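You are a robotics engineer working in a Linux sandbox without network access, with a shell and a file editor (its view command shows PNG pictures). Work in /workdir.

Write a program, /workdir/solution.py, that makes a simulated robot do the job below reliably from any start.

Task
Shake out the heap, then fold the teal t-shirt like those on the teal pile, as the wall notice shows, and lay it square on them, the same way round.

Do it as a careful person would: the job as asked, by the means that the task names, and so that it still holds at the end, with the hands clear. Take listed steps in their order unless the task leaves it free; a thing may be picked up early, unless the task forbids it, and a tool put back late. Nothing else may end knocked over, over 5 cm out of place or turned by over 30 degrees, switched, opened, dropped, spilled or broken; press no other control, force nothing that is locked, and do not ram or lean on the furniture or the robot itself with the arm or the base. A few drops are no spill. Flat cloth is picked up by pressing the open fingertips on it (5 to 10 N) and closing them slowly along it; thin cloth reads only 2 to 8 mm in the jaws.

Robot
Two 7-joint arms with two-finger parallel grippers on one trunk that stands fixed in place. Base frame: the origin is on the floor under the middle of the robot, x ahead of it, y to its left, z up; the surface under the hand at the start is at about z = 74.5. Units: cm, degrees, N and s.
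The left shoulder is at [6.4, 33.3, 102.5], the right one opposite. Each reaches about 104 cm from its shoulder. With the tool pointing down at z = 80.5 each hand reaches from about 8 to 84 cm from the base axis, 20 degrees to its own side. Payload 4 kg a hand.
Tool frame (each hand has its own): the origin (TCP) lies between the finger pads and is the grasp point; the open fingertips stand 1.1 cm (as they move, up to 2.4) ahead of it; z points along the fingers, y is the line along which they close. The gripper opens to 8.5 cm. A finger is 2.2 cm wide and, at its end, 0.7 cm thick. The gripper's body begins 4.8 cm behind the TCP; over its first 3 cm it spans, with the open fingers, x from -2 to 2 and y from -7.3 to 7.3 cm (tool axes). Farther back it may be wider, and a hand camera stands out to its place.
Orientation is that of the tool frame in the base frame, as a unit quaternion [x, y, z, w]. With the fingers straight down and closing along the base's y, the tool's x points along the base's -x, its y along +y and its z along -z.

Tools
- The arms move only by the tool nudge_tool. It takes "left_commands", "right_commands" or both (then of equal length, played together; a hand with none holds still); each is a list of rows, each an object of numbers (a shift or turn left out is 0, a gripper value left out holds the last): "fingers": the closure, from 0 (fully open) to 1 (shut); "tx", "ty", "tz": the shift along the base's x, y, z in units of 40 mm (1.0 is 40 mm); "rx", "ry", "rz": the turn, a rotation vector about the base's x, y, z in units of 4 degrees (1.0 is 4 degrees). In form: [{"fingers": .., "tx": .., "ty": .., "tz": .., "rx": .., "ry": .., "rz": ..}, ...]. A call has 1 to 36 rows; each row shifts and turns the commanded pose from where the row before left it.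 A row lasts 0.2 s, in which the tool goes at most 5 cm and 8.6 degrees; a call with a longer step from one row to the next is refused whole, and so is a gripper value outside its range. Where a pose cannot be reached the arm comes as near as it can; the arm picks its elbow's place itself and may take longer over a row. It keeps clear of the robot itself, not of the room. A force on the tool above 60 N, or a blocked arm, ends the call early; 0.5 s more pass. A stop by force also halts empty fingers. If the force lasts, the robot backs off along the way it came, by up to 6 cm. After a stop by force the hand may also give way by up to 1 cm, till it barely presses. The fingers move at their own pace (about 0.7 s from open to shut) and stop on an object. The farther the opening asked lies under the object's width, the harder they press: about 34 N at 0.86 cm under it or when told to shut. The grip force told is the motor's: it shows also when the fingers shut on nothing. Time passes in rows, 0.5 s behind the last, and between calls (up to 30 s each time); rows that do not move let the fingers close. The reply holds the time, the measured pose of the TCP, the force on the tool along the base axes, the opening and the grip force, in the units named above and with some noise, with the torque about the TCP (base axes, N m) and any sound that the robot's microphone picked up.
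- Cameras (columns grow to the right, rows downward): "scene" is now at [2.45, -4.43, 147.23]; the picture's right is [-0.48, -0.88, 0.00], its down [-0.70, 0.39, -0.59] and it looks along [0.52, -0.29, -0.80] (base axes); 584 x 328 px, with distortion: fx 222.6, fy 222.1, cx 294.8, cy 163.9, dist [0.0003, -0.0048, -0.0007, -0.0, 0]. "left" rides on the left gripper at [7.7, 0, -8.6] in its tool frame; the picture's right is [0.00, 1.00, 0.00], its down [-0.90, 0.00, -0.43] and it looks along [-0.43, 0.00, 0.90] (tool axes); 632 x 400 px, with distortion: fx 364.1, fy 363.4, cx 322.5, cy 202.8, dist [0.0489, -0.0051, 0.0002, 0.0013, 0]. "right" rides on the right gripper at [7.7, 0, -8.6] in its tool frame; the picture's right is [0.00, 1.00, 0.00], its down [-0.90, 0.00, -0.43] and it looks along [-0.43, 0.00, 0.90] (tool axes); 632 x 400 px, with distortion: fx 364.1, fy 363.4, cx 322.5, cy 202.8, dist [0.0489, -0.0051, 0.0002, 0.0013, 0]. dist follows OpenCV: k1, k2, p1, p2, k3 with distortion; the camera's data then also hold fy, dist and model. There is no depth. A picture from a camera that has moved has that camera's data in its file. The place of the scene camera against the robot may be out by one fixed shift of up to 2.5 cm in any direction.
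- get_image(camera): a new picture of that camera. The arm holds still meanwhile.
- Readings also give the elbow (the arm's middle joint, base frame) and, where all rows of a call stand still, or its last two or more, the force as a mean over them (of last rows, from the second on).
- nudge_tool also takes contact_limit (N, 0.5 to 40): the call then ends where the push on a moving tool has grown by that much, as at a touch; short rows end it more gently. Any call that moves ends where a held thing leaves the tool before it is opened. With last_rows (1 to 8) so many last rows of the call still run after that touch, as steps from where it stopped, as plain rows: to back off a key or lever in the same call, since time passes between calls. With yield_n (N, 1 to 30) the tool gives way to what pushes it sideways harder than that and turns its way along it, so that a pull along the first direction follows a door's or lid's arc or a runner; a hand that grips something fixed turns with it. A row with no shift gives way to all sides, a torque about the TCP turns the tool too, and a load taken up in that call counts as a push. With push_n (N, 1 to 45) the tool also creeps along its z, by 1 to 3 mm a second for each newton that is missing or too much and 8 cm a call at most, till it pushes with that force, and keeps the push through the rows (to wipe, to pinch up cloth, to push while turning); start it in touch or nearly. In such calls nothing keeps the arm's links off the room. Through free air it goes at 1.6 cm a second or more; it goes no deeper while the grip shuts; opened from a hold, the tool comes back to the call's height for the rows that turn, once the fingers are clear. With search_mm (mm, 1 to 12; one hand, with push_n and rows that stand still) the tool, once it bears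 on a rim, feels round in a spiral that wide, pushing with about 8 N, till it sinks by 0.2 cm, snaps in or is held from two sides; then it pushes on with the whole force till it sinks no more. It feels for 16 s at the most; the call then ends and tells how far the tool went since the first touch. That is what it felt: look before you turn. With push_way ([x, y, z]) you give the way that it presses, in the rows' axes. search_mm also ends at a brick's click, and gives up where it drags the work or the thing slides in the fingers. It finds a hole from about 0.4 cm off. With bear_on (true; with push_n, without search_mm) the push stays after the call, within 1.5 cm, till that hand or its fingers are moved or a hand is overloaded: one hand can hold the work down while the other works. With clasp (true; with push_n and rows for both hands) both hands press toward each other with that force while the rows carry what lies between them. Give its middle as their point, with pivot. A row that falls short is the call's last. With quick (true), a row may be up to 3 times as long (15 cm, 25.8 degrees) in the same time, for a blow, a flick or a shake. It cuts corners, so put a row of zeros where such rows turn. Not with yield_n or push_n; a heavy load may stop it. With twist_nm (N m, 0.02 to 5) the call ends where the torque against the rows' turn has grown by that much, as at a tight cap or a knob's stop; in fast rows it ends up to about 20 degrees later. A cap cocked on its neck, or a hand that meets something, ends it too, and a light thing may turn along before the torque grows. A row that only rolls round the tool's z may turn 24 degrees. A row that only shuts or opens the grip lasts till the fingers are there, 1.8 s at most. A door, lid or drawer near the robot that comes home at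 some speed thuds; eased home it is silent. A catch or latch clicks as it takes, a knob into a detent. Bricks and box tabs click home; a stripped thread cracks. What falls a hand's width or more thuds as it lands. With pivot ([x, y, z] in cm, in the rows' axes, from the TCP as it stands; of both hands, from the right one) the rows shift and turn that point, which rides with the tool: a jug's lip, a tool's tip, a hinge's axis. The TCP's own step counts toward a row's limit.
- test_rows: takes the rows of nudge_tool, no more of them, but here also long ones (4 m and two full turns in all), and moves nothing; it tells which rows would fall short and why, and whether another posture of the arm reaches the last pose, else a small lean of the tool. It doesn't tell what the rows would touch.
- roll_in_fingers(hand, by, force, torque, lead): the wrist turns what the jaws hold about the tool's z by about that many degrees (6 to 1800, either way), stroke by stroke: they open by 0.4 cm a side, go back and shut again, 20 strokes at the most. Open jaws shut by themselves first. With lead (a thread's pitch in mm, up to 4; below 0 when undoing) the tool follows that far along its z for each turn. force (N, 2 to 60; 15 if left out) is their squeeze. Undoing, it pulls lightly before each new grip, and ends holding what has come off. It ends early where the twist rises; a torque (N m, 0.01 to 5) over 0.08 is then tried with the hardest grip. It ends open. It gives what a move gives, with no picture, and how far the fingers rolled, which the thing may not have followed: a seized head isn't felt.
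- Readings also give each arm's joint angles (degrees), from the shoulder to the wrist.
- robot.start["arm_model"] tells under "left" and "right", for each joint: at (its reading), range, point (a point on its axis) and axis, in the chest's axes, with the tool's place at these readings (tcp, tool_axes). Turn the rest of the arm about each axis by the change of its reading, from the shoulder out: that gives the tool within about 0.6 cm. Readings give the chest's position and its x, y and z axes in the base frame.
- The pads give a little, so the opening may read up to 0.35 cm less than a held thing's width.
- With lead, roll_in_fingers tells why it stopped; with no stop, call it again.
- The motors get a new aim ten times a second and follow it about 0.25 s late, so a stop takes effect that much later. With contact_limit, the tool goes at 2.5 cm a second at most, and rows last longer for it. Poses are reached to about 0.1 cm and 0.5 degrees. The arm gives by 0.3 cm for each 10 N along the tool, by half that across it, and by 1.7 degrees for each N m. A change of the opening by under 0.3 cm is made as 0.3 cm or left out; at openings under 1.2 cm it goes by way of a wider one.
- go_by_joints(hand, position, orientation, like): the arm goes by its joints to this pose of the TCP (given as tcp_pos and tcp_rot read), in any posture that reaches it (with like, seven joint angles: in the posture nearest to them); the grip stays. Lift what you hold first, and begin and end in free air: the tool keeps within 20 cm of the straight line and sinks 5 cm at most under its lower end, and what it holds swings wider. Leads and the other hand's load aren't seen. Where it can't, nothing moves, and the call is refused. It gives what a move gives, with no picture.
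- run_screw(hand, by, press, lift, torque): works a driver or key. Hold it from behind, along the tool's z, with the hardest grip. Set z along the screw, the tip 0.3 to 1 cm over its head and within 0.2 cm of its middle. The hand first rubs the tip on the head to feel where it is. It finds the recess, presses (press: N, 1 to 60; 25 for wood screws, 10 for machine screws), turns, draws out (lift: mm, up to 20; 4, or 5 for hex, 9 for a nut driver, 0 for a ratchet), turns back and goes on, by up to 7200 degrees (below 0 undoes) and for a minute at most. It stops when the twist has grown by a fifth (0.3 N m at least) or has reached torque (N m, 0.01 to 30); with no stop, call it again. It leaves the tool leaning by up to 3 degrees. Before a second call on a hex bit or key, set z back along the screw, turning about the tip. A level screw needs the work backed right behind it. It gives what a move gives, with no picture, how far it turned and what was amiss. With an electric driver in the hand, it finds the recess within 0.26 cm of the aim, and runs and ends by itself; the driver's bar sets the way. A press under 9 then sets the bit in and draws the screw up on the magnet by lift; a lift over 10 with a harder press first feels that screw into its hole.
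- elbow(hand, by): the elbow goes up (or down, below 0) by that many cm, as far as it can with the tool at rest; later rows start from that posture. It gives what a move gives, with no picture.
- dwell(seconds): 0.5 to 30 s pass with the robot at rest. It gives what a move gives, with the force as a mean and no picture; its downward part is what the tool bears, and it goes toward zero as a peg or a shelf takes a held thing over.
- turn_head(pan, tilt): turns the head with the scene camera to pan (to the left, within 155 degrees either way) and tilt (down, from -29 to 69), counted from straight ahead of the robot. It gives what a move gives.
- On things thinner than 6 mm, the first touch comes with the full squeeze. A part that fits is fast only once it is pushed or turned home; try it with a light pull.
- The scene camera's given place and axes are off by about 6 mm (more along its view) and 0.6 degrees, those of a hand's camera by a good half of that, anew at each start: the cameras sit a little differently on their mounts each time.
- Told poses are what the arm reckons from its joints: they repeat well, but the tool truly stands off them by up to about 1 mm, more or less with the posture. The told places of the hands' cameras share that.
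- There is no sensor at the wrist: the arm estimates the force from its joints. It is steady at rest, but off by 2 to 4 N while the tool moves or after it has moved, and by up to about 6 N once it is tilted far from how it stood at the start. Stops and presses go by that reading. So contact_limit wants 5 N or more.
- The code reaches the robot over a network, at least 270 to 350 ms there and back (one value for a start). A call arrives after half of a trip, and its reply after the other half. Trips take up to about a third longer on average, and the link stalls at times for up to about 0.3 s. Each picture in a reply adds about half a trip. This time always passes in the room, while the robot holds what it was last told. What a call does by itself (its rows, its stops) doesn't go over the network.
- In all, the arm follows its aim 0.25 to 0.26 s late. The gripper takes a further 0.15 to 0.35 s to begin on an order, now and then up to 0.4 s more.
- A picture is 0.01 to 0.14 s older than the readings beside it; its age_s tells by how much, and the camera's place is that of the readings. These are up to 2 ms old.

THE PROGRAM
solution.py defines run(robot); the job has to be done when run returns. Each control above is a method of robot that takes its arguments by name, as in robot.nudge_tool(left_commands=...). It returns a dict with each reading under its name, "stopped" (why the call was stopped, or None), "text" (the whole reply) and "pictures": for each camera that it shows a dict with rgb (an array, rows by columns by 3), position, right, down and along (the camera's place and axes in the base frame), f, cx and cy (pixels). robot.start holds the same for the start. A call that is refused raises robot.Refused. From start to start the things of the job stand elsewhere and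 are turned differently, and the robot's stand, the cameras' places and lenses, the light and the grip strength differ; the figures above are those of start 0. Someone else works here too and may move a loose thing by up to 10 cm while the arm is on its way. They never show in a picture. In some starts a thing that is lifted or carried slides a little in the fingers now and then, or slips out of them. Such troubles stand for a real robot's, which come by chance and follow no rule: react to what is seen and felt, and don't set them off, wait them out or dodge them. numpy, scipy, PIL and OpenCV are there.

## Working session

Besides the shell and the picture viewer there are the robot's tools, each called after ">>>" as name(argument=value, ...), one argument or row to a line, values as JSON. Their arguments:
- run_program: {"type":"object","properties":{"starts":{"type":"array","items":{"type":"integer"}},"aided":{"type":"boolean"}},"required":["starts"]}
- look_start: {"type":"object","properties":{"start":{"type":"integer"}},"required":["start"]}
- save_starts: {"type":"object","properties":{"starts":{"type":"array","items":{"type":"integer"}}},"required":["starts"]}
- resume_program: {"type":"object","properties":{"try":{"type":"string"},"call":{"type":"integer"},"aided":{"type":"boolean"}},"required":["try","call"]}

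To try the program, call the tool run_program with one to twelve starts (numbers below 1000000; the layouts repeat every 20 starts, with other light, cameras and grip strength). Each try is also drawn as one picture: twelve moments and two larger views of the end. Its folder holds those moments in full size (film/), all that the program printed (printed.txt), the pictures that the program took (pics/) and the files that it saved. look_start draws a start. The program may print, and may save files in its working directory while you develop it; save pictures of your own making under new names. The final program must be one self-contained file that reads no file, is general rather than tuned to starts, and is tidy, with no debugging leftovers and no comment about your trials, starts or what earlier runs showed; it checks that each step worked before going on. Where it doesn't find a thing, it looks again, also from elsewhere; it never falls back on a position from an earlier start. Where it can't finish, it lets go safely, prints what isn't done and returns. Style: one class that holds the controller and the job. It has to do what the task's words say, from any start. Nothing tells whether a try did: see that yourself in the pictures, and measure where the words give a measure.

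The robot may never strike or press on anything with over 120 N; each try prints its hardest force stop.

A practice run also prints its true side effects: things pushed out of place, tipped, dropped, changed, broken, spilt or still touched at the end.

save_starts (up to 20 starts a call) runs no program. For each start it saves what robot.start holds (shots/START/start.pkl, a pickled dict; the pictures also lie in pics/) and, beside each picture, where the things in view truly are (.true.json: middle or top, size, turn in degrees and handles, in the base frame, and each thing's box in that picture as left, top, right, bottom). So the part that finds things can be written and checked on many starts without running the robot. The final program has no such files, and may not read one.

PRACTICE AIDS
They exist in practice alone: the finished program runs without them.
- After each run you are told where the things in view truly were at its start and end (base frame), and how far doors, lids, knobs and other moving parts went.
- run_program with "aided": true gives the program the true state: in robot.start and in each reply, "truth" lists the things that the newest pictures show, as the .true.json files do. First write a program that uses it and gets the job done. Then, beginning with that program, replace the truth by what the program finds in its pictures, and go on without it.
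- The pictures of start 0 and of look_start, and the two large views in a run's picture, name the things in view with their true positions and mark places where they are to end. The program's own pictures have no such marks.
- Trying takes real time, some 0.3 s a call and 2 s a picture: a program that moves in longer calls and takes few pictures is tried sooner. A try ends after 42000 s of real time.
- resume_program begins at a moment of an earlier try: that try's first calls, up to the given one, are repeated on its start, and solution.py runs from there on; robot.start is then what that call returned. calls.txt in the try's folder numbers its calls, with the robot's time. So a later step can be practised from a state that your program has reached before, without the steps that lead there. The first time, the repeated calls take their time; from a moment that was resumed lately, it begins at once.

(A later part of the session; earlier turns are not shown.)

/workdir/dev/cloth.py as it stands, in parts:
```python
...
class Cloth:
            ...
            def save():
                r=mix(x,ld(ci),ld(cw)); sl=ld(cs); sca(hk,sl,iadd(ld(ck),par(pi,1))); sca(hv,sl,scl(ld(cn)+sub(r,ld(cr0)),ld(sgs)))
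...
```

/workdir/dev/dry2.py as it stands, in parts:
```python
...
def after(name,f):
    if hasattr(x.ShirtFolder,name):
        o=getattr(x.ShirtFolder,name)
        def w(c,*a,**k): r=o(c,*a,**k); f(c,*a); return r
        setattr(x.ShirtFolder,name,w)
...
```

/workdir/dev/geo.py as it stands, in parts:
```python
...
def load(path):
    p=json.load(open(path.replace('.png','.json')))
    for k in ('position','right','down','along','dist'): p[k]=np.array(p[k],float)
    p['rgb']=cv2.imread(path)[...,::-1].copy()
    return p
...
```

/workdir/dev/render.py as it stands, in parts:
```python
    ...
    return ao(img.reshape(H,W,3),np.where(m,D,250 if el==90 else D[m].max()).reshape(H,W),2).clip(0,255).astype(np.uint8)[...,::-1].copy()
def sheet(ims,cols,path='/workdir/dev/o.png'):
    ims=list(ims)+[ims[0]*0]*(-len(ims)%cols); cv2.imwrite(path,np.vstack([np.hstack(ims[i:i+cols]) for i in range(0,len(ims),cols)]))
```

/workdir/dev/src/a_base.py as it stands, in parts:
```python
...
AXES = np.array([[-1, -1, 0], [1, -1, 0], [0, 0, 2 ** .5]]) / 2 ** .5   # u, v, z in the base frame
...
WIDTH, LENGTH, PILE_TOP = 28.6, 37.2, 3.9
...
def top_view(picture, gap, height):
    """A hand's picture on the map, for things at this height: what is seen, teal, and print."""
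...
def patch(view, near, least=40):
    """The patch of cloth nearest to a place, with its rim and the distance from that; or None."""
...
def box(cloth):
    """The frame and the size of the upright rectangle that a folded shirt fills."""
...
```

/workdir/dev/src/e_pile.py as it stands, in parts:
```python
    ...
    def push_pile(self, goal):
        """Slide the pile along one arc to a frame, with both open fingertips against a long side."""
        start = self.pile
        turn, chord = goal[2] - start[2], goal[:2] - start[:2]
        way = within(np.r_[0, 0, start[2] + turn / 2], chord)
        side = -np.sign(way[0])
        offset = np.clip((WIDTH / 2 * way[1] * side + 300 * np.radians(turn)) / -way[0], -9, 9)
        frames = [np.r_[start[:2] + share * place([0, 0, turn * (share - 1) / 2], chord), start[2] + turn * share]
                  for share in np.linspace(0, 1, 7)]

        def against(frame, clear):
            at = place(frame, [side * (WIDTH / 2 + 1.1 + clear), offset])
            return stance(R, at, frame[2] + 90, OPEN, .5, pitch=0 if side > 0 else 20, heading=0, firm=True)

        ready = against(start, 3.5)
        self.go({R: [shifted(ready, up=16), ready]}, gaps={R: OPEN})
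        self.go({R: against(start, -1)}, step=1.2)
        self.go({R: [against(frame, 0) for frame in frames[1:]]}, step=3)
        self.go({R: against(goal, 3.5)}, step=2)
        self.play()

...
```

```bash
cd /workdir/dev; cat bot.py; cat exp019.py exp020.py exp022.py; cat mock.py
```

```text
"""harness; pose = [u, v, height of the shut fingertips over the table, lean azimuth, tilt, roll]"""
import sys,time,os,json
sys.path.insert(0,'/workdir/dev')
from per import *
SH={L:np.array([-28.1,-19,28.]),R:np.array([19.6,27.8,28.])}
def radial(h,p): return np.degrees(np.arctan2(p[1]-SH[h][1],p[0]-SH[h][0]))
def rot(P): return tool(*P[3:6])
def tcp(P): return T(P[0],P[1],P[2]+ZT)-2.4*rot(P)[:,2]
def ahead(gap): return 2.4-1.3*(gap/8.5)**2.6
def strain(h,p,az,tilt):
    a,t=np.radians(az),np.radians(tilt); z=np.stack(np.broadcast_arrays(np.sin(t)*np.cos(a),np.sin(t)*np.sin(a),-np.cos(t)),-1)
    w=np.asarray(p[:3])-33.35*z-SH[h]; r=np.hypot(w[...,0],w[...,1]); d=np.hypot(r,w[...,2])
    j4=np.arccos(np.clip((d*d-42.08**2-31.44**2)/(2*42.08*31.44),-1,1)); j2=np.arctan2(r,w[...,2])-np.arctan2(31.44*np.sin(j4),42.08+31.44*np.cos(j4))
    f=j2+j4; fore=np.stack([np.sin(f)*w[...,0]/r,np.sin(f)*w[...,1]/r,np.cos(f)],-1)
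    j6=np.degrees(np.arccos(np.clip((fore*z).sum(-1),-1,1))); under=(np.cos(f)*(z[...,0]*w[...,0]+z[...,1]*w[...,1])/r-np.sin(f)*z[...,2])
    j6=np.where(under<0,-j6,j6)
    return 20*np.maximum(0,d-71.5)+6*np.maximum(0,np.degrees(j4)-141)+3*np.maximum(0,10-j6)+3*np.maximum(0,j6-105)+3*np.maximum(0,12-r)
TS=np.arange(-60,140,.5)
def lean(h,P): return TS[np.argmin(np.abs(TS-P[4])+strain(h,P,P[3],TS))]
def stance(h,p,close,z=0.,tilt=0,near=None,w=1.):
    """pose with level fingertips over p that closes as nearly as can be along azimuth close"""
    p=np.array([p[0],p[1],z]); rad=radial(h,p)
    if not tilt and strain(h,p,rad,0.)<3: P=np.r_[p,rad,0,-((close-rad)%180-90)]
    else:
        D,Tt=np.meshgrid(np.arange(-70,71,2.),np.arange(0,66,1.)); err=np.abs((close-rad-D)%180-90)
        k=np.argmin(w*err+.7*np.abs(Tt-tilt)+strain(h,p+[0,0,.8],rad+D,Tt)); P=np.r_[p,rad+D.flat[k],Tt.flat[k],0]
    a,t=np.radians(P[3:5]); P[:3]+=[*(.8*np.cos(t)*min(1,P[4]/15)*np.array([np.cos(a),np.sin(a)])),1.1*np.sin(t)]
    if near is not None and P[4]==0: P[5]+=180*np.round((P[3]-P[5]-near[3]+near[5])/180)
    return P
def up(P,dz): return np.r_[P[:2],P[2]+dz,P[3:]]
def arc(S0,S1,h,shape=((.1,.4),(.4,1),(.6,1),(.88,.5),(1,0))): return [up(S0+(S1-S0)*f,h*k) for f,k in shape]
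class Bot:
    strict=True
    def __init__(s,robot):
        s.r=robot; s.last=robot.start; s.t0=time.time(); s.out=open('log.txt','w'); s.P={}; s.begin()
        for h in (L,R): s.sync(h)
    def log(s,*a): print(*a,file=sys.stdout if DRY else s.out,flush=True)
    def tip(s,h): return toT(s.last[h+'_tcp_pos']+2.4*Rot.from_quat(s.last[h+'_tcp_rot']).as_matrix()[:,2])-[0,0,ZT]
    def sync(s,h):
        p=s.tip(h); M=Rot.from_quat(s.last[h+'_tcp_rot']).as_matrix(); z=toT(M[:,2]); tilt=np.degrees(np.arccos(np.clip(-z[2],-1,1))); daz=(np.degrees(np.arctan2(z[1],z[0]))-radial(h,p)+180)%360-180
        if tilt<2: daz=tilt=0
        if abs(daz)>110: daz=daz%360-180; tilt=-tilt
        M=tool(radial(h,p)+daz,tilt).T@M; s.P[h]=np.r_[p,radial(h,p)+daz,tilt,np.degrees(np.arctan2(M[1,0],M[0,0]))]
    def state(s,tag=''):
        r=s.last; o=f"[{r['t']:.1f}|{time.time()-s.t0:.0f}] {tag}"
        for h in (L,R): o+=f" {h[0].upper()}{s.tip(h)} F{toT(r[h+'_ft_force']).round().astype(int)} g{r[h+'_finger_gap']:.2f} q{','.join(str(round(x)) for x in r[h+'_joint angles'])}"
        for l in r['text'].split('\n'):
            if l and not l.startswith(('t:','left_','right_','chest','head pan','stops so far','taken')) and 'allow a turn' not in l: o+='\n   ! '+l[:200]
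        s.log(o)
    def trace(s,W,step=4.8,turn=8.):
        fine={}; n=max(map(len,W.values()))
        for h,w in W.items():
            o=[s.P[h]]
            for P in w: o.append(np.r_[P,o[-1][len(P):]])
            o=[o[0]]*(n+1-len(o))+o; fine[h]=np.vstack([o[:1]]+[np.linspace(a,b,17)[1:] for a,b in zip(o,o[1:])])
            for P in fine[h][1:]: P[4]=lean(h,P)
            s.P[h]=np.r_[fine[h][-1]]
        cost=0
        for h,Fh in fine.items():
            Q=Rot.from_matrix([rot(P) for P in Fh]); cost=np.maximum(cost,np.maximum(np.linalg.norm(np.diff([tcp(P) for P in Fh],axis=0),axis=1)/step,np.degrees((Q[1:]*Q[:-1].inv()).magnitude())/turn))
        c=np.r_[0,np.cumsum(cost+1e-9)]; t=np.linspace(0,c[-1],int(np.ceil(c[-1]))+1)[1:]
        return {h:[np.array([np.interp(x,c,Fh[:,k]) for k in range(6)]) for x in t] for h,Fh in fine.items()}
    def begin(s): s.q={L:[],R:[]}; return s
    def add(s,tr,gap={}):
        n=len(next(iter(tr.values())))
        for h in (L,R): s.q[h]+=[(tr[h][i] if h in tr else None,gap.get(h)) for i in range(n)]
        return s
    def go(s,left=None,right=None,step=4.8,turn=8.,gap={}):
        return s.add(s.trace({h:(w if np.ndim(w[0]) else [w]) for h,w in ((L,left),(R,right)) if w is not None},step,turn),gap)
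    def hold(s,n=1): return s.add({L:[None]*n})
    def creep(s,gap,n,d=(0,0,.05)):
        """short rows during which the fingers go to these gaps"""
        tr={h:[s.P[h]+np.r_[d,0,0,0]*k for k in range(1,n+1)] for h in gap}
        for h in gap: s.P[h]=tr[h][-1]
        return s.add(tr,gap)
    def pinch(s,S,gap=4.,via={},deep=.2,over=7,lift=.02):
        S={h:up(P,-(2.4-ahead(gap))*np.cos(np.radians(P[4]))) for h,P in S.items()}
        s.go(**{h:via.get(h,[])+[up(S[h],over),up(S[h],2)] for h in S},gap={h:gap for h in S}).hold(0 if over>3 else 3).go(**{h:up(S[h],-deep) for h in S},step=1.5).play('down')
        return s.creep({h:0 for h in S},5,(.03,.03,lift))
    def grab(s,S,gap=4.5,via={},rise=2.,deep=.3,lift=.02):
        for k in range(3):
            s.pinch(S,gap+1.5*k,via if k==0 else {},deep,7 if k==0 else 2.5,lift).go(**{h:up(S[h],rise) for h in S}).play('pinch')
            S={h:P for h,P in S.items() if s.gap(h)<.15}
            if not S: return s
        raise Halt()
    def play(s,tag='',**kw):
        n=len(s.q[L]); k=-(-n//36); ok=True
        for part in np.array_split(np.arange(n),k):
            a={}
            for h in (L,R):
                q=[s.q[h][i] for i in part]
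                if all(P is None and g is None for P,g in q): continue
                p0=np.array(s.last[h+'_tcp_pos']); R0=Rot.from_quat(s.last[h+'_tcp_rot']).as_matrix(); rows=[]
                for P,g in q:
                    row={'tx':0.}
                    if P is not None:
                        d=tcp(P)-p0; w=np.degrees(Rot.from_matrix(rot(P)@R0.T).as_rotvec()); m=3 if kw.get('quick') else 1
                        d*=min(1,4.98*m/(np.linalg.norm(d)+1e-9)); w*=min(1,8.55*m/(np.linalg.norm(w)+1e-9))
                        row=dict(zip(('tx','ty','tz','rx','ry','rz'),map(float,np.r_[d,w]/4))); p0=p0+d; R0=Rot.from_rotvec(np.radians(w)).as_matrix()@R0
                    if g is not None: row['fingers']=float(1-g/8.5)
                    rows.append(row)
                a[h+'_commands']=rows
            s.last=s.r.nudge_tool(**a,**kw); s.state(f'{tag}({len(part)})')
            if s.last['stopped'] or 'out of reach' in s.last['text']:
                ok=False; [s.sync(h) for h in (L,R)]
                if s.strict and 'contact_limit' not in kw: raise Halt()
                break
        s.begin(); return ok
    def head(s,pan,tilt): s.last=s.r.turn_head(pan=pan,tilt=tilt)
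    def pic(s,c):
        r=s.r.get_image(camera=c); tr=r.get('truth')
        for t in (tr['things'] if isinstance(tr,dict) else tr or []):
            if 'own_corners' in t and 'folded' not in t['name']: s.truth=toT(t['own_corners'])-[0,0,ZT]; s.neck=toT(t['neck']); s.log('   truth',s.truth.round(1).tolist(),'neck',toT(t['neck'])-[0,0,ZT],'open',t['lies_open'],'top',round(t['top_z']-ZT,1))
        return r['pictures'][c]
    def gap(s,h): return s.last[h+'_finger_gap']
def main(robot,f):
    c=Bot(robot); c.state('start '+time.strftime('%H:%M:%S'))
    try: f(c)
    except Halt: c.log('halted')
    finally: json.dump({k:np.asarray(v).tolist() for k,v in c.last.items() if 'joint angles' in k or 'gap' in k},open('end.json','w'))
import sys; sys.path.insert(0,'/workdir/dev')
from bot import *
def look(c,u,via=[]): return via+[[u,77.5,53,90,25,0]]
def job(c):
    a,b=np.array([-15.8,51.2]),np.array([-21.3,103.4]); D=np.linalg.norm(a-b)-.7
    S={L:stance(L,a,0,tilt=20),R:stance(R,b,10,tilt=40)}; c.log(S,D)
    c.grab(S,4.5,via={R:[[-16,92,28,100,35,0]]},rise=3); c.pic(R)
    def pair(l,ru,rz,az,tilt): return [ru,l[1]+np.sqrt(D*D-(ru-l[0])**2-(rz-l[2])**2),rz,az,tilt,0]
    Ls=[[-8,53,25,80,30,0],[5,54,52,72,50,0],[17,54,59,66,55,0]]; Rs=[pair(l,*x) for l,x in zip(Ls,((-12,30,100,45),(8,60,92,65),(36,66,85,70)))]
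    c.go(left=Ls,right=Rs).play('lift'); c.pic('scene')
    F=np.array([-11,50.3,0]); xl,xr=20.5,25.
    Ls=[[17,52.5,43,68,45,0],[-17,52.3,9,85,20,0],[-11-xl+.5,52.3,3.5,90,20,0]]; Rs=[pair(l,*x) for l,x in zip(Ls,((20,49,88,55),(-19,12,100,45),(-11-xr+1,4.5,112,50)))]
    c.go(left=Ls,right=Rs).play('lay'); c.pic('scene'); c.pic(L)
    EL=np.r_[-11-(29.8-xl),52.3,2.2,90,20,0]; ER=np.r_[-11-(29.8-xr),Rs[-1][1]-.3,2.2,98,42,0]
    c.go(left=arc(c.P[L],EL,2.5),right=arc(c.P[R],ER,5.5),step=3.5).creep({L:3.5,R:3.5},4,(.15,0,.1)).go(left=up(c.P[L],7),right=up(c.P[R],7))
    c.go(left=[[-28,45,14,85,20],[-34,38,16,85,15]],right=look(c,-4,[[-10,92,28,95,32]]),gap={R:8.5}).play('fold'); p=c.pic(R)
    if not DRY:
        v=View(p).pick((-10,80)); T0=along([(12,0),HEM,PIT,CUFF,TIP,MID,SHO,NECK]); F,sc=v.fit(T0,[F+[du,0,da] for du in(-3,0,3) for da in(-4,0,4)]); c.log('fit',F,sc)
        cv2.imwrite('fit.png',v.draw(place(F,T0),sc=2))
        def corner(q,d):
            q=place(F,np.array(q)); d=place([0,0,F[2]],np.array(d)/np.hypot(*d)); r=v.rim[np.linalg.norm(v.rim-q,axis=1)<6]; return r[np.argmax(r@d)],d
        e,d=corner(HEM,(1,-1)); a=e-2.5*d; e,d=corner(TIP,(1,0)); b=e-3*d; c.log(a,b)
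    else: a,b=place(F,np.array([[20.6,1.9],[32.6,48.3]]))
    a[1]=max(a[1],49.8); ex=place([0,0,F[2]],np.array([1.,0])); m=lambda q:q-ex*2*((q-F[:2])@ex-14.9)
    S={L:stance(L,a,F[2]),R:stance(R,b,F[2],tilt=20)}; c.log(S)
    c.grab(S,4.5,via={L:[[-10,48,14,80,15,0]],R:[[10,88,28,88,25,0]]},rise=1.5)
    EL=stance(L,m(a),F[2],z=2,near=S[L]); ER=stance(R,m(b),F[2],z=2.4,tilt=20); c.log(EL,ER)
    c.go(left=arc(c.P[L],EL,3),right=arc(c.P[R],ER,9.5),step=3.5).creep({L:3.5,R:3.5},4,(-.15,0,.1)).go(left=up(c.P[L],7),right=up(c.P[R],7))
    c.go(left=[[-18,45,14,80,20,0],[-34,38,16,85,15,0]],right=look(c,-11,[[-11,90,28,95,30,0]]),gap={R:8.5}).play('fold'); c.pic(R); c.pic('scene')
def run(robot): main(robot,job)
import sys; sys.path.insert(0,'/workdir/dev')
from bot import *
def look(c,u,via=[]): return via+[[u,70,50,90,20,0]]
def rect(c,near,z=1.2):
    p=c.pic(R)
    if DRY: return np.array([-9,67.,0]),29.5,37.
    v=View(p,ZT+z).pick(near); (x,y),(w,h),a=cv2.minAreaRect(v.rim.astype(np.float32))
    if abs((a+90)%180-90)>45: w,h,a=h,w,a-90
    F=np.array([x,y,(a+90)%180-90]); c.log('rect',F,round(w,1),round(h,1)); return F,w,h
def job(c):
    S={L:np.array([-22,51.8,.3,88,0,-92]),R:np.array([3,52,.3,125,0,-55])}
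    c.grab(S,5.5,via={R:[[-3,60,25,120,10,-40]]},rise=2)
    c.go(left=[[-22,44,8],[-22,31,19]],right=[[3,44,8,140,0,-40],[3,31,19,160,0,-20]],step=4).play('pull'); c.pic('scene')
    top=c.neck[1]+1.8 if not DRY else 86.; x=min(top-10.5,77); c.log('top',top,x)
    c.go(left=[[-22,47,23,88,5],[-22,x-14,14,87,30],[-22,x,3.6,86,50]],right=[[3,47,23,135,0,-45],[3,x-14,14,115,0,-65],[3,x,3.2,110,0,-70]],step=3.5).play('fold'); c.pic('scene')
    c.creep({L:3,R:3.5},4,(0,.15,.15)).go(left=up(c.P[L],6)+[-1,.5,0,0,0,0],right=up(c.P[R],7)+[0,1,0,0,0,0])
    c.go(left=[[-30,60,16,88,35,-60],[-36,38,16,85,15,0]],right=look(c,-9,[[-2,73,28,100,10,-40]]),gap={R:8.5}).play('off'); F,w,h=rect(c,(-9,67)); c.pic('scene')
    q=place(F,np.array([w/2-2.2,1.])); P=np.r_[q,1.2-1.3,110,0,110-180-F[2]]
    c.go(right=[up(P,20)+[-5,0,0,-10,8,30],up(P,6),up(P,1.2)]).play('over')
    c.go(right=up(P,-.9),step=.5).play('touch',contact_limit=6); c.log(c.last['text'][-400:]); c.sync(R)
    c.go(right=c.P[R]+[4,0,0,0,0,0],step=1).go(right=c.P[R]+[12,0,0,0,0,0],step=2.5).play('slide',push_n=7); c.sync(R); c.pic('scene')
    c.go(right=look(c,5,[up(c.P[R],8)])).play('look'); rect(c,(5,67))
def run(robot): main(robot,job)
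import sys; sys.path.insert(0,'/workdir/dev')
from bot import *
def look(u,v=68): return [u,v,50,np.clip(radial(R,(u,v))+5,65,90),20,0]
def rect(v,c):
    best=min((np.prod(np.diff(np.percentile(q,[4,96],axis=0),axis=0)),a) for a in np.arange(-40,40,.5) for q in [place([0,0,-a],v.rim)])
    q=place([0,0,-best[1]],v.rim); lo,hi=np.percentile(q,[8,1.5],axis=0)[[0,1],[0,1]],np.percentile(q,[92,98.5],axis=0)[[0,1],[0,1]]
    F=np.r_[place([0,0,best[1]],(lo+hi)/2),best[1]]; c.log('rect',F,hi-lo); return F,*(hi-lo)
def local(F,p): return place([0,0,-F[2]],np.asarray(p)-F[:2])
def edge(v,F,y,side,x0=8,x1=20):
    P=place(F,np.c_[side*np.arange(x0,x1,.1),np.full(int(round((x1-x0)*10)),y)]); k=np.nonzero(v.at(v.sdf,P)>0)[0]
    return P[k[0]] if len(k) else None
def trail(F,q,to,Lm=1.55):
    F=np.array(F,float); a=place(F,q)
    for p in np.linspace(a,to,30)[1:]:
        o=place(F,q*(1-Lm)); d=p-o; F[2]=np.degrees(np.arctan2(d[1],d[0])-np.arctan2(q[1],q[0])); F[:2]=p-place([0,0,F[2]],q)
    return F
def upright(p,z,heading,az=None): 
    az=radial(R,p) if az is None else az
    return np.r_[p,z,az,0,az-heading]
def job(c):
    p=c.pic(R); F,w,h=np.array([-8.9,69.3,-5]),30,36
    if DRY: a,b=np.array([-25.,54.5]),np.array([-22.5,81])
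    else:
        v=View(p,ZT+1.).pick(F[:2]); F,w,h=rect(v,c); a,b=edge(v,F,-h/2+3,-1),edge(v,F,h/2-6.5,-1); c.log(a,b)
    ex=place([0,0,F[2]],np.array([1.,0])); a,b=a+1.2*ex,b+1.2*ex; D=np.linalg.norm(a-b)-.2
    S={L:stance(L,a,F[2],z=.25),R:stance(R,b,F[2],z=.3)}; c.log(S)
    c.grab(S,5.5,via={L:[[-28,48,14,86,10,0]],R:[[-18,80,26,115,8,15]]},rise=1.2,deep=.2,lift=.06); c.pic(L); c.pic(R)
    u0=-51; vl=55.5; W=30
    def both(xz):
        return {L:[[u0+x,vl,z,az,t,0] for x,z,az,t in xz],R:[[u0+x,vl+D,z,ar,tr,0] for (x,z,az,t),(ar,tr) in zip(xz,[(np.interp(x,[0,35,68],[112,100,90]),np.interp(x,[0,35,68],[40,20,15])) for x,*_ in xz])]}
    c.go(**both([(0,1.8,95,12)]),step=4).go(**both([(2,6,94,12),(11,13,92,14),(W-4,18,85,18),(W+14,17,75,25),(2*W-3,7,64,32),(2*W+6,2.8,60,34)]),step=4).play('flip'); c.pic('scene')
    c.creep({L:4,R:4},4,(.1,0,.05)).go(left=[c.P[L]+[.5,-2,5,0,0,0],[0,48,14,75,22,0]],right=[c.P[R]+[2,0,5,0,0,0],[19,78,25,90,18,0]])
    c.go(left=[-34,38,16,85,15,0],right=look(22,68),gap={R:8.5}).play('off'); p=c.pic(R); c.pic('scene')
    PILE=np.array([65.3,77.3,-5.5]); F=np.array([3.,70,0])
    if not DRY: v=View(p,ZT+1.).pick(F[:2]); F,w,h=rect(v,c)
    q1=np.array([w/2-1.2,-h/2+2.8]); q2=np.array([w/2-1.2,h/2-6.5]); G=np.r_[0,0,PILE[2]+12]; G[:2]=place(PILE,np.array([-14.3-5.7,-13.5]))-place(G,q1); q=np.array([w/2-2.4,-1.])
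    P=upright(place(F,q),-.35,180+F[2],95); E=upright(place(G,q),-.35,180+G[2],70)
    c.go(right=[up(P,20)+[0,0,0,-5,8,30],up(P,4)]).go(right=P,step=2).play('over')
    c.hold(1).go(right=P+(E-P)*.04).go(right=E,step=4).play('slide',push_n=7); c.sync(R)
    c.go(right=[up(c.P[R],8),look(44)]).play('look'); p=c.pic(R); F=G; a=place(F,q1)
    if not DRY:
        v=View(p,ZT+1.).pick(G[:2]); F,w,h=rect(v,c); PILE=rect(View(p,ZT+3.5).pick(PILE[:2]),c)[0]; tpl=local(F,v.rim)[::2]
        q1=local(F,edge(v,F,-h/2+2.8,1))-[1.2,0]; q2=local(F,edge(v,F,h/2-6.5,1))-[1.2,0]; c.log(q1,q2)
    def step(q,to,z0,z1,turn,tag):
        S={R:upright(place(F,q),z0+.25,90+F[2])}; c.grab(S,5.5,via={R:[up(S[R],24)+[0,0,0,0,8,0]]},rise=1.,deep=.2,lift=.06); E=upright(to,5.6,90+turn); A=c.P[R]
        c.go(right=[np.r_[(A+(E-A)*f)[:2],z,(A+(E-A)*f)[3:]] for f,z in ((.15,(A[2]+z1)/2+.5),(.35,z1),(.75,z1),(1,5.4))],step=2.5).play(tag); c.pic(R)
        c.creep({R:4},4,(.05,0,.05)).go(right=c.P[R]+[1.5,0,6,0,0,0]).go(right=look(50),gap={R:8.5}).play('look'); return c.pic(R)
    to=place(PILE,np.array([-14.3+7,-13.3])); G=trail(F,q1,to); p=step(q1,to,0,7.5,G[2],'near'); F=G; c.log('expect',F)
    if not DRY:
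        v=View(p,ZT+1.).pick(F[:2]); T0=tpl[(tpl[:,0]<4)|(tpl[:,1]>8)]+[0,35]; Q,sc=v.fit(T0,[np.r_[place(F+[0,0,da],np.array([0,-35.])),F[2]+da] for da in(-12,-6,0,6)]); F=np.r_[place(Q,np.array([0,35.])),Q[2]]
        e=edge(v,F,q2[1],1,x1=q2[0]+5); c.log('fit',F,sc,e,place(F,q2))
        if e is not None: q2=local(F,e)-[1.2,0]
    s=min(np.arange(4,28.),key=lambda s:abs(trail(F,q2,place(PILE,np.array([-14.3+s,q2[1]])))[2]-PILE[2])); s=max(s,9); to=place(PILE,np.array([-14.3+s,q2[1]])); G=trail(F,q2,to); c.log('s',s,G)
    p=step(q2,to,0,7.5,G[2],'far'); c.pic('scene')
def run(robot): main(robot,job)
import sys,os,importlib.util,pickle
sys.path.insert(0,'/workdir/dev')
from kin import *
class Mock:
    class Refused(Exception): pass
    def __init__(s,n):
        s.start=pickle.load(open(f'/workdir/shots/{n%20}/start.pkl','rb')); s.arm={h:Arm(s.start,h) for h in('left','right')}
        s.q={h:s.arm[h].q0.copy() for h in s.arm}; s.t=0; s.gap={h:8.5 for h in s.arm}; s.note=''
    def rep(s):
        r={'t':s.t,'stopped':None,'text':s.note,'pictures':{}}; s.note=''; s.t+=.4
        for h,a in s.arm.items():
            p,R,P,_=a.fk(s.q[h]); r.update({h+'_tcp_pos':p,h+'_tcp_rot':Rot.from_matrix(R).as_quat(),h+'_ft_force':np.zeros(3),h+'_finger_gap':s.gap[h],h+'_joint angles':s.q[h],h+'_elbow':P[3]})
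        return r
    def nudge_tool(s,left_commands=None,right_commands=None,quick=False,**kw):
        C={h:r for h,r in (('left',left_commands),('right',right_commands)) if r}; n=len(next(iter(C.values()))); assert n<=36; cur={h:s.arm[h].fk(s.q[h])[:2] for h in C}; s.clear=(99,); s.j6=[999,-999]; s.dq=0
        for i in range(n):
            for h in C:
                r=C[h][i]; p,R=cur[h]
                d=4*np.array([r.get(k,0) for k in('tx','ty','tz')]); w=4*np.array([r.get(k,0) for k in('rx','ry','rz')]); k=3 if quick else 1
                if np.linalg.norm(d)>5*k or np.linalg.norm(w)>8.6*k: raise s.Refused(f'long row {h} {i} {d} {w}')
                p=p+d; R=Rot.from_rotvec(np.radians(w)).as_matrix()@R; cur[h]=p,R; q0=s.q[h]
                s.q[h],e,er,_=s.arm[h].ik(p,R,s.q[h],n=12,up=0); s.dq=max(s.dq,np.abs(s.q[h]-q0).max()); s.j6=[min(s.j6[0],s.q[h][5]),max(s.j6[1],s.q[h][5])]
                if e>.5 or er>2: s.note+=f'{h} out of reach row {i} {e:.1f} {er:.1f}\n'
                if 'fingers' in r: s.gap[h]=max(.4,8.5*(1-r['fingers']))
            s.clear=min(s.clear,(*map(float,clearance(s.arm,s.q['left'],s.q['right'])),i))
            if s.note: break
        s.t+=.2*n+.5; return s.rep()
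    def go_by_joints(s,hand,position,orientation,like=None):
        s.q[hand],e,er,_=s.arm[hand].ik(np.array(position),Rot.from_quat(orientation).as_matrix(),like); assert e<.3; s.t+=3; return s.rep()
    def turn_head(s,pan,tilt): s.t+=1.5; return s.rep()
    def dwell(s,seconds): s.t+=seconds; return s.rep()
    def get_image(s,camera): s.t+=.5; return {'pictures':{camera:s.start['pictures']['scene']}}
if __name__=='__main__':
    os.environ['START']=sys.argv[1]
    sp=importlib.util.spec_from_file_location('sol','/workdir/solution.py'); m=importlib.util.module_from_spec(sp); sp.loader.exec_module(m); m.run(Mock(int(sys.argv[1])))
    if os.path.exists('/workdir/dev/batch.t0'): os.remove('/workdir/dev/batch.t0')
```

>>> run_program(
  starts=[0,1,2,3,4,7],
  aided=true,
)

```text
start 0: the program ran to its end; ended at 47 s after 17 calls; force stops 0; side effects: shop pile was pushed out of place; picture: runs/023_start0/film.png
truly, at the start (base frame, cm): teal t-shirt middle [60.8, -42.1, 78.9], its own corners (two of the hem, then the upper outer ends) [[53.6, -36.0, 74.9], [62.9, -41.5, 74.7], [46.3, -45.3, 75.7], [60.2, -33.0, 74.6]], the middle of its top edge [66.3, -52.1, 75.0], 12% lying open
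truly, at the end (base frame, cm): teal t-shirt middle [60.8, -42.1, 78.9], its own corners (two of the hem, then the upper outer ends) [[53.6, -36.0, 74.9], [62.9, -41.5, 74.7], [46.3, -45.3, 75.7], [60.2, -33.0, 74.6]], the middle of its top edge [66.3, -52.1, 75.0], 12% lying open

start 1: the program ran to its end; ended at 51 s after 20 calls; force stops 0; side effects: shop pile was pushed out of place; picture: runs/023_start1/film.png
truly, at the start (base frame, cm): teal t-shirt middle [58.8, -46.5, 78.9], its own corners (two of the hem, then the upper outer ends) [[66.0, -52.5, 74.9], [56.7, -47.0, 74.7], [73.4, -43.2, 75.7], [59.5, -55.5, 74.6]], the middle of its top edge [53.3, -36.5, 75.0], 12% lying open
truly, at the end (base frame, cm): teal t-shirt middle [58.8, -46.5, 78.9], its own corners (two of the hem, then the upper outer ends) [[66.0, -52.5, 74.9], [56.7, -47.0, 74.7], [73.4, -43.2, 75.7], [59.5, -55.5, 74.6]], the middle of its top edge [53.3, -36.5, 75.0], 12% lying open

start 2: the program ran to its end; ended at 42 s after 15 calls; force stops 0; side effects: none; picture: runs/023_start2/film.png
truly, at the start (base frame, cm): teal t-shirt middle [58.8, -46.5, 78.9], its own corners (two of the hem, then the upper outer ends) [[66.0, -52.5, 74.9], [56.7, -47.0, 74.7], [73.4, -43.2, 75.7], [59.5, -55.5, 74.6]], the middle of its top edge [53.3, -36.5, 75.0], 12% lying open
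truly, at the end (base frame, cm): teal t-shirt middle [58.8, -46.5, 78.8], its own corners (two of the hem, then the upper outer ends) [[66.0, -52.5, 74.9], [56.7, -47.0, 74.7], [73.4, -43.2, 75.7], [59.5, -55.5, 74.6]], the middle of its top edge [53.3, -36.5, 75.0], 12% lying open

start 3: the program ran to its end; ended at 44 s after 17 calls; force stops 0; side effects: none; picture: runs/023_start3/film.png
truly, at the start (base frame, cm): teal t-shirt middle [60.8, -42.1, 78.9], its own corners (two of the hem, then the upper outer ends) [[53.6, -36.0, 74.9], [62.9, -41.5, 74.7], [46.3, -45.3, 75.7], [60.2, -33.0, 74.6]], the middle of its top edge [66.3, -52.1, 75.0], 12% lying open
truly, at the end (base frame, cm): teal t-shirt middle [60.8, -42.1, 78.9], its own corners (two of the hem, then the upper outer ends) [[53.6, -36.0, 74.9], [62.9, -41.5, 74.7], [46.3, -45.3, 75.7], [60.2, -33.0, 74.6]], the middle of its top edge [66.3, -52.1, 75.0], 12% lying open

start 4: the program ran to its end; ended at 51 s after 24 calls; force stops 0; side effects: shop pile was pushed out of place; picture: runs/023_start4/film.png
truly, at the start (base frame, cm): teal t-shirt middle [58.8, -46.5, 78.9], its own corners (two of the hem, then the upper outer ends) [[66.0, -52.5, 74.9], [56.7, -47.0, 74.7], [73.4, -43.2, 75.7], [59.5, -55.5, 74.6]], the middle of its top edge [53.3, -36.5, 75.0], 12% lying open
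truly, at the end (base frame, cm): teal t-shirt middle [58.8, -46.5, 78.9], its own corners (two of the hem, then the upper outer ends) [[66.0, -52.5, 74.9], [56.7, -47.0, 74.7], [73.4, -43.2, 75.7], [59.5, -55.5, 74.6]], the middle of its top edge [53.3, -36.5, 75.0], 12% lying open

start 7: the program ran to its end; ended at 49 s after 18 calls; force stops 0; side effects: shop pile was pushed out of place; picture: runs/023_start7/film.png
truly, at the start (base frame, cm): teal t-shirt middle [58.8, -46.5, 78.9], its own corners (two of the hem, then the upper outer ends) [[66.0, -52.5, 74.9], [56.7, -47.0, 74.7], [73.4, -43.2, 75.7], [59.5, -55.5, 74.6]], the middle of its top edge [53.3, -36.5, 75.0], 12% lying open
truly, at the end (base frame, cm): teal t-shirt middle [58.8, -46.5, 78.9], its own corners (two of the hem, then the upper outer ends) [[66.0, -52.5, 74.9], [56.7, -47.0, 74.7], [73.4, -43.2, 75.7], [59.5, -55.5, 74.6]], the middle of its top edge [53.3, -36.5, 75.0], 12% lying open
```

```bash
cd /workdir; for s in 0 1 2 3 4 7; do echo == $s; cut -c1-330 runs/023_start$s/log.txt | sed 's/shirt \[\[.*top [0-9.]*//' ; done
```

```text
== 0
begin 16:06:37
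#2[9.5|24] look(35) L[-34.   38.   22.1] F[1 1 0] g8.52 R[-11.  68.  51.] F[-1  1 -1] g8.52
#3 pic right 
#4[11.6|32] look(3) R[-10.9  79.9  51. ] F[-1  0  1] g8.52
#5 pic right
#6[16.2|45] look<find_pile(15) R[60.1 71.9 50.9] F[-1  0  0] g8.52
#7 pic right
   fit find_pile [65.6 76.8 -5.8] 0.78
#8[25.1|80] push_pile(36) R[44.8 66.3 -0.7] F[-1  0  0] g8.52
#9 pic scene  pile [ 26.4  73.6 -15. ] [ 26.1  73.8 -17. ]
#10[29.6|94] look<find_pile(15) R[26. 63. 51.] F[-1  1  0] g8.52
#11 pic right 
   fit find_pile [ 26.2  74.2 -17.6] 0.71
#12[38.4|126] push_pile(36) R[48.3 80.9 -0.4] F[ 2 -1  2] g8.52
#13 pic scene  pile [ 56.4  62.2 294. ] [ 56.   61.5 293. ]
#14[43.1|141] look<find_pile(16) R[65.6 70.8 50.9] F[-2 -2  0] g8.52
#15 pic right 
   fit find_pile [56.2 67.5 22.5] 0.64
#16[46.0|150] look<find_pile(3) R[56.3 61.5 51.1] F[-2  1  2] g8.52
#17 pic right
   fit find_pile [56.  67.4 22.4] 0.68
== 1
begin 16:06:38
#2[9.2|22] look(35) L[-34.  38.  22.] F[ 0  0 -1] g8.53 R[-10.9  67.9  51. ] F[ 1  0 -2] g8.53
#3 pic right 
#4[11.3|30] look(3) R[-11.  80.  51.] F[ 1 -1  0] g8.53
#5 pic right
#6[16.5|45] look<find_pile(15) R[59.8 72.  51.1] F[ 3  0 -2] g8.53
#7 pic right
   fit find_pile [64.  79.1  0.6] 0.85
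#8[25.5|80] push_pile(34) R[45.  65.1 -0.9] F[ 0  0 -1] g8.53
#9 pic scene  pile [ 28.1  77.1 -30. ] [ 27.7  76.9 -32. ]
#10[30.0|93] look<find_pile(15) R[26.  63.  51.1] F[ 1  0 -1] g8.53
#11 pic right 
   fit find_pile [ 28.1  77.8 -31. ] 0.75
#12[32.7|100] look<find_pile(2) R[28.1 71.9 50.9] F[-1  0 -2] g8.53
#13 pic right
   fit find_pile [ 28.4  77.9 -31.1] 0.77
#14[39.0|117] push_pile(19) R[12.9 86.6 -0.3] F[ 0 -1  0] g8.53
#15[43.4|138] push_pile(18) R[46.4 78.5 -0.4] F[ 1 -2  0] g8.53
#16 pic scene  pile [ 62.5  67.  -41. ] [ 62.1  66.8 -43. ]
#17[47.8|150] look<find_pile(15) R[64.  73.2 50.9] F[ 1  2 -1] g8.53
#18 pic right 
   fit find_pile [ 63.2  68.  -42.6] 0.77
#19[50.5|158] look<find_pile(3) R[63.3 62.1 51. ] F[0 3 0] g8.53
#20 pic right
   fit find_pile [ 62.9  67.7 -42.3] 0.77
== 2
begin 16:06:38
#2[9.2|23] look(35) L[-34.   38.   22.1] F[-2 -1 -2] g8.53 R[-11.   68.   50.9] F[-1  0  1] g8.53
#3 pic right 
#4[11.2|30] look(3) R[-11.   79.9  51. ] F[0 0 1] g8.53
#5 pic right
#6[15.6|42] look<find_pile(15) R[60. 72. 51.] F[-1  0  2] g8.53
#7 pic right
   fit find_pile [65.9 77.6  9.4] 0.87
#8[23.9|76] push_pile(34) R[44.8 65.9 -0.8] F[-1  0  1] g8.53
#9 pic scene  pile [26.1 68.5  2. ] [26.1 68.9  1. ]
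#10[28.4|90] look<find_pile(15) R[26. 63. 51.] F[0 0 1] g8.53
#11 pic right 
   fit find_pile [26.  69.5 -0.6] 0.75
#12[37.2|168] push_pile(35) R[48.4 75.3 -0.4] F[ 0  0 -1] g8.53
#13 pic scene  pile [66.3 74.1  0. ] [66.2 74.5 -2. ]
#14[41.8|181] look<find_pile(14) R[65.9 71.6 51.1] F[-1 -1  1] g8.53
#15 pic right 
   fit find_pile [66.1 75.1 -2.8] 0.83
== 3
begin 16:06:38
#2[9.3|27] look(35) L[-34.   37.9  22. ] F[0 1 0] g8.51 R[-11.  68.  51.] F[-2 -1  0] g8.51
#3 pic right 
#4[11.4|34] look(3) R[-11.  80.  51.] F[-1  0  2] g8.51
#5 pic right
#6[16.6|49] look<find_pile(15) R[59.9 72.1 51.1] F[0 1 0] g8.51
#7 pic right
   fit find_pile [52.7 72.5 -2.3] 0.79
#8[19.4|58] look<find_pile(2) R[52.8 66.5 51. ] F[-1  0  0] g8.51
#9 pic right
   fit find_pile [53.2 72.2 -0.8] 0.79
#10[27.2|90] push_pile(31) R[44.8 67.5 -0.8] F[0 0 1] g8.51
#11 pic scene  pile [26.4 68.1  2. ] [26.3 68.4  1. ]
#12[31.8|103] look<find_pile(15) R[26.2 63.  51. ] F[0 0 0] g8.51
#13 pic right 
   fit find_pile [25.9 69.1  0.1] 0.72
#14[39.3|129] push_pile(30) R[35.4 74.3 -0.3] F[-1  0  1] g8.51
#15 pic scene  pile [52.9 68.7 -8. ] [ 53.7  69.  -10. ]
#16[43.7|143] look<find_pile(15) R[53.2 66.2 50.9] F[ 1  1 -1] g8.51
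#17 pic right 
   fit find_pile [52.6 69.9 -9.8] 0.74
== 4
begin 16:06:38
#2[9.2|26] look(35) L[-34.   37.9  21.9] F[ 0 -1  1] g8.53 R[-10.9  67.9  51. ] F[0 1 1] g8.53
#3 pic right 
#4[11.2|33] look(3) R[-11.  80.  51.] F[-1  0  0] g8.53
#5 pic right
#6[15.7|46] look<find_pile(15) R[60.  71.9 50.9] F[ 0 -1  0] g8.53
#7 pic right
   fit find_pile [ 62.7  76.3 -14. ] 0.89
#8[24.2|83] push_pile(35) R[44.8 66.4 -0.8] F[0 1 1] g8.53
#9 pic scene  pile [ 27.7  77.9 -32. ] [ 27.2  77.7 -34. ]
#10[28.6|96] look<find_pile(15) R[26. 63. 51.] F[0 0 0] g8.53
#11 pic right 
   fit find_pile [ 27.1  78.7 -33. ] 0.78
#12[30.6|102] look<find_pile(3) R[27.3 72.8 51. ] F[0 1 1] g8.53
#13 pic right
   fit find_pile [ 27.4  78.8 -33.2] 0.81
#14[35.8|117] push_pile(19) R[13.6 90.2  4.2] F[-1 -1  1] g8.53
#15[40.2|137] push_pile(18) R[46.  82.6 -0.3] F[ 1 -1  0] g8.53
#16 pic scene  pile [ 51.5  62.9 284. ] [ 51.3  63.1 285. ]
#17[44.9|150] look<find_pile(17) R[62.6 70.3 51. ] F[ 0  1 -1] g8.53
#18 pic right 
   fit find_pile [51.6 67.8 17.6] 0.62
#19[47.2|158] look<find_pile(3) R[51.5 61.8 51. ] F[-2  1  0] g8.53
#20 pic right
   fit find_pile [46.  67.  13.1] 0.54
#21[49.0|165] look<find_pile(2) R[46.1 61.  51. ] F[1 1 2] g8.53
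#22 pic right
   fit find_pile [45.9 67.  13.8] 0.59
#23[50.5|170] look<find_pile(1) R[46. 61. 51.] F[1 1 2] g8.53
#24 pic right
   fit find_pile [46.  67.  13.9] 0.58
ERROR the pile is not in view
== 7
begin 16:06:37
#2[9.3|24] look(35) L[-33.9  38.   22. ] F[ 1 -1  1] g8.53 R[-11.  68.  51.] F[0 1 0] g8.53
#3 pic right 
#4[11.4|32] look(3) R[-10.9  79.9  51. ] F[0 1 1] g8.53
#5 pic right
#6[15.9|47] look<find_pile(15) R[59.9 71.9 50.9] F[-3  1  1] g8.53
#7 pic right
   fit find_pile [66.1 83.9  8.2] 0.84
#8[24.4|81] push_pile(35) R[44.8 63.8 -0.8] F[-3  1  1] g8.53
#9 pic scene  pile [ 34.9  82.7 310. ] [ 34.9  82.  310. ]
#10[28.9|96] look<find_pile(15) R[26.1 62.9 51.1] F[-2  0  0] g8.53
#11 pic right 
   fit find_pile [ 35.   83.5 -50.6] 0.76
#12[31.9|106] look<find_pile(4) R[34.9 77.4 51. ] F[ 0  0 -1] g8.53
#13 pic right
   fit find_pile [ 35.9  83.3 -50.4] 0.73
#14[37.5|122] push_pile(20) R[20.5 93.9  8.7] F[0 0 1] g8.53
#15[43.1|145] push_pile(20) R[49.3 76.3 -0.4] F[3 0 1] g8.53
#16 pic scene  pile [ 68.8  76.2 -17. ] [ 67.7  76.2 -19. ]
#17[48.1|160] look<find_pile(14) R[66.1 77.8 50.9] F[-1  2  1] g8.53
#18 pic right 
   fit find_pile [ 68.8  76.9 -18.8] 0.87
```

View /workdir/runs/023_start0/film.png

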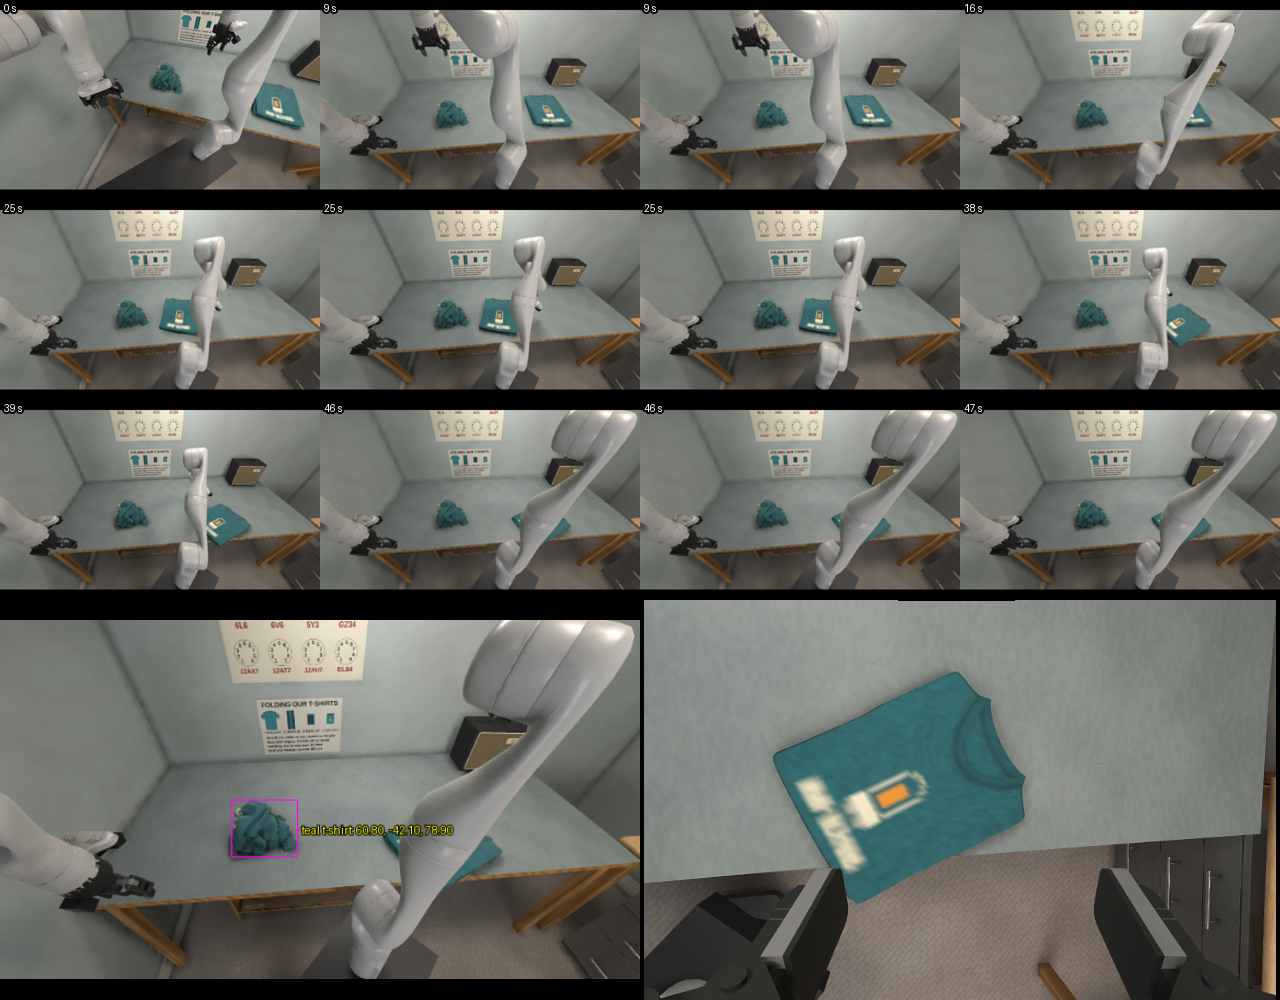

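```bash
cd /workdir/dev; python3 - <<'E'
s=open('src/e_pile.py').read()
s=s.replace("np.clip((WIDTH / 2 * way[1] * side + 300 * np.radians(turn)) / -way[0], -9, 9)","np.clip((side * WIDTH / 2 * way[1] - 300 * np.radians(turn)) / way[0], -11, 11)")
open('src/e_pile.py','w').write(s)
E
cat > v2.py <<'E'
"""viewer for the final-style code: from v2 import *; x = module of src/*"""
import glob,json,types,os,sys
import numpy as np,cv2
from PIL import Image
x=types.ModuleType('x'); exec(''.join(open(f).read() for f in sorted(glob.glob('/workdir/dev/src/[a-y]_*.py'))),x.__dict__)
np.set_printoptions(precision=1,suppress=True,linewidth=170)
def pic(run,n):
    f=glob.glob(f'/workdir/runs/{run}/pics/{n:03d}_*.png') if isinstance(n,int) else [f'/workdir/runs/{run}/pics/{n}.png']
    p=json.load(open(f[0][:-4]+'.json')); p['rgb']=np.array(Image.open(f[0]).convert('RGB')); return p
def draw(v,box,pts=(),sc=2,label='',grid=True):
    im=np.where(v.seen[...,None],v.rgb,v.rgb*.4); im=(255*(im/255)**.75).clip(0,255).astype(np.uint8)
    c=lambda p:(np.asarray(p)-x.MAP_CORNER)*x.PIXELS
    (a,b),(d,e)=c((box[0],box[2])).astype(int),c((box[1],box[3])).astype(int); im=cv2.resize(im[b:e,a:d],None,fx=sc,fy=sc,interpolation=cv2.INTER_CUBIC)[::-1].copy()
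    q=lambda p:(int((p[0]-box[0])*4*sc+sc/2),int(im.shape[0]-(p[1]-box[2])*4*sc-sc/2))
    if grid:
        for u in range(-60,100,10): cv2.line(im,q((u,box[2])),q((u,box[2]+1)),(0,0,0)); cv2.putText(im,str(u),q((u,box[2]+1)),0,.35,(0,0,0))
        for w in range(40,121,10): cv2.line(im,q((box[0],w)),q((box[0]+1,w)),(0,0,0)); cv2.putText(im,str(w),q((box[0]+1,w)),0,.35,(0,0,0))
    for k,P in enumerate(pts):
        P=np.atleast_2d(P)
        for p in P: cv2.circle(im,q(p),1 if len(P)>8 else 3,[(255,0,0),(255,255,0),(255,0,255),(255,255,255)][k%4],-1)
    cv2.putText(im,label,(30,12),0,.45,(0,0,160)); return im
def sheet(ims,cols,out='/workdir/dev/o.png'):
    h=max(i.shape[0] for i in ims); w=max(i.shape[1] for i in ims); S=np.zeros((h*-(-len(ims)//cols),w*cols,3),np.uint8)
    for k,i in enumerate(ims): S[k//cols*h:k//cols*h+i.shape[0],k%cols*w:k%cols*w+i.shape[1]]=i
    Image.fromarray(S).save(out)
E
ls ../runs/023_start0/pics; cat ../runs/023_start0/pics/*right.json | head -c 600; cat ../runs/023_start0/calls.txt | head -8
```

```text
000_left.json
000_left.png
000_right.json
000_right.png
000_scene.json
000_scene.png
004_right.json
004_right.png
006_right.json
006_right.png
009_right.json
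009_right.png
012_scene.json
012_scene.png
014_right.json
014_right.png
017_scene.json
017_scene.png
019_right.json
019_right.png
022_right.json
022_right.png
{"position": [33.83, -61.75, 116.38], "right": [0.002, 1.0, 0.0008], "down": [0.9032, -0.002, 0.4294], "along": [0.4294, -0.0001, -0.9032], "f": 364.1, "cx": 322.5, "cy": 202.8, "fy": 363.4, "dist": [0.0489, -0.0051, 0.0002, 0.0013, 0], "model": "radial", "age_s": 0.032}{"position": [57.76, -42.82, 138.55], "right": [-0.7037, -0.7097, -0.0329], "down": [-0.7102, 0.7012, 0.0639], "along": [-0.0224, 0.0684, -0.9974], "f": 364.1, "cx": 322.5, "cy": 202.8, "fy": 363.4, "dist": [0.0489, -0.0051, 0.0002, 0.0013, 0], "model": "radial", "age_s": 0.035}{"position": [65.61, -50.95, 138.65], "right": [-01 1.5 s turn_head
2 9.5 s nudge_tool
3 9.9 s get_image
4 11.6 s nudge_tool
5 12.0 s get_image
6 16.2 s nudge_tool
7 16.6 s get_image
8 25.1 s nudge_tool
```

```bash
cd /workdir/dev; cat > /tmp/h.py <<'E'
from v2 import *
ims=[]
for s in (0,3,1,4):
    p=pic(f'023_start{s}',4); v=x.top_view(p,8.5,1.); c=x.patch(v,(-11,73)); print(s,c.area,c.points.mean(0))
    t=[t for t in json.load(open(f'/workdir/shots/{s}/pics/000_scene.true.json'))['things'] if 'own_corners' in t][0] if isinstance(json.load(open(f'/workdir/shots/{s}/pics/000_scene.true.json')),dict) else [t for t in json.load(open(f'/workdir/shots/{s}/pics/000_scene.true.json')) if 'own_corners' in t][0]
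    C=(np.array(t['own_corners'])-x.ORIGIN)@x.AXES.T; print(C.tolist())
    ims.append(draw(v,(-32,10,54,94),[c.rim,C[:,:2]],sc=3,label=str(s)))
sheet(ims,2)
E
PYTHONPATH=. python3 /tmp/h.py
```

```text
Traceback (most recent call last):
  File "/tmp/h.py", line 1, in <module>
    from v2 import *
  File "/workdir/dev/v2.py", line 3, in <module>
    import numpy as np,cv2
ModuleNotFoundError: No module named 'cv2'
```

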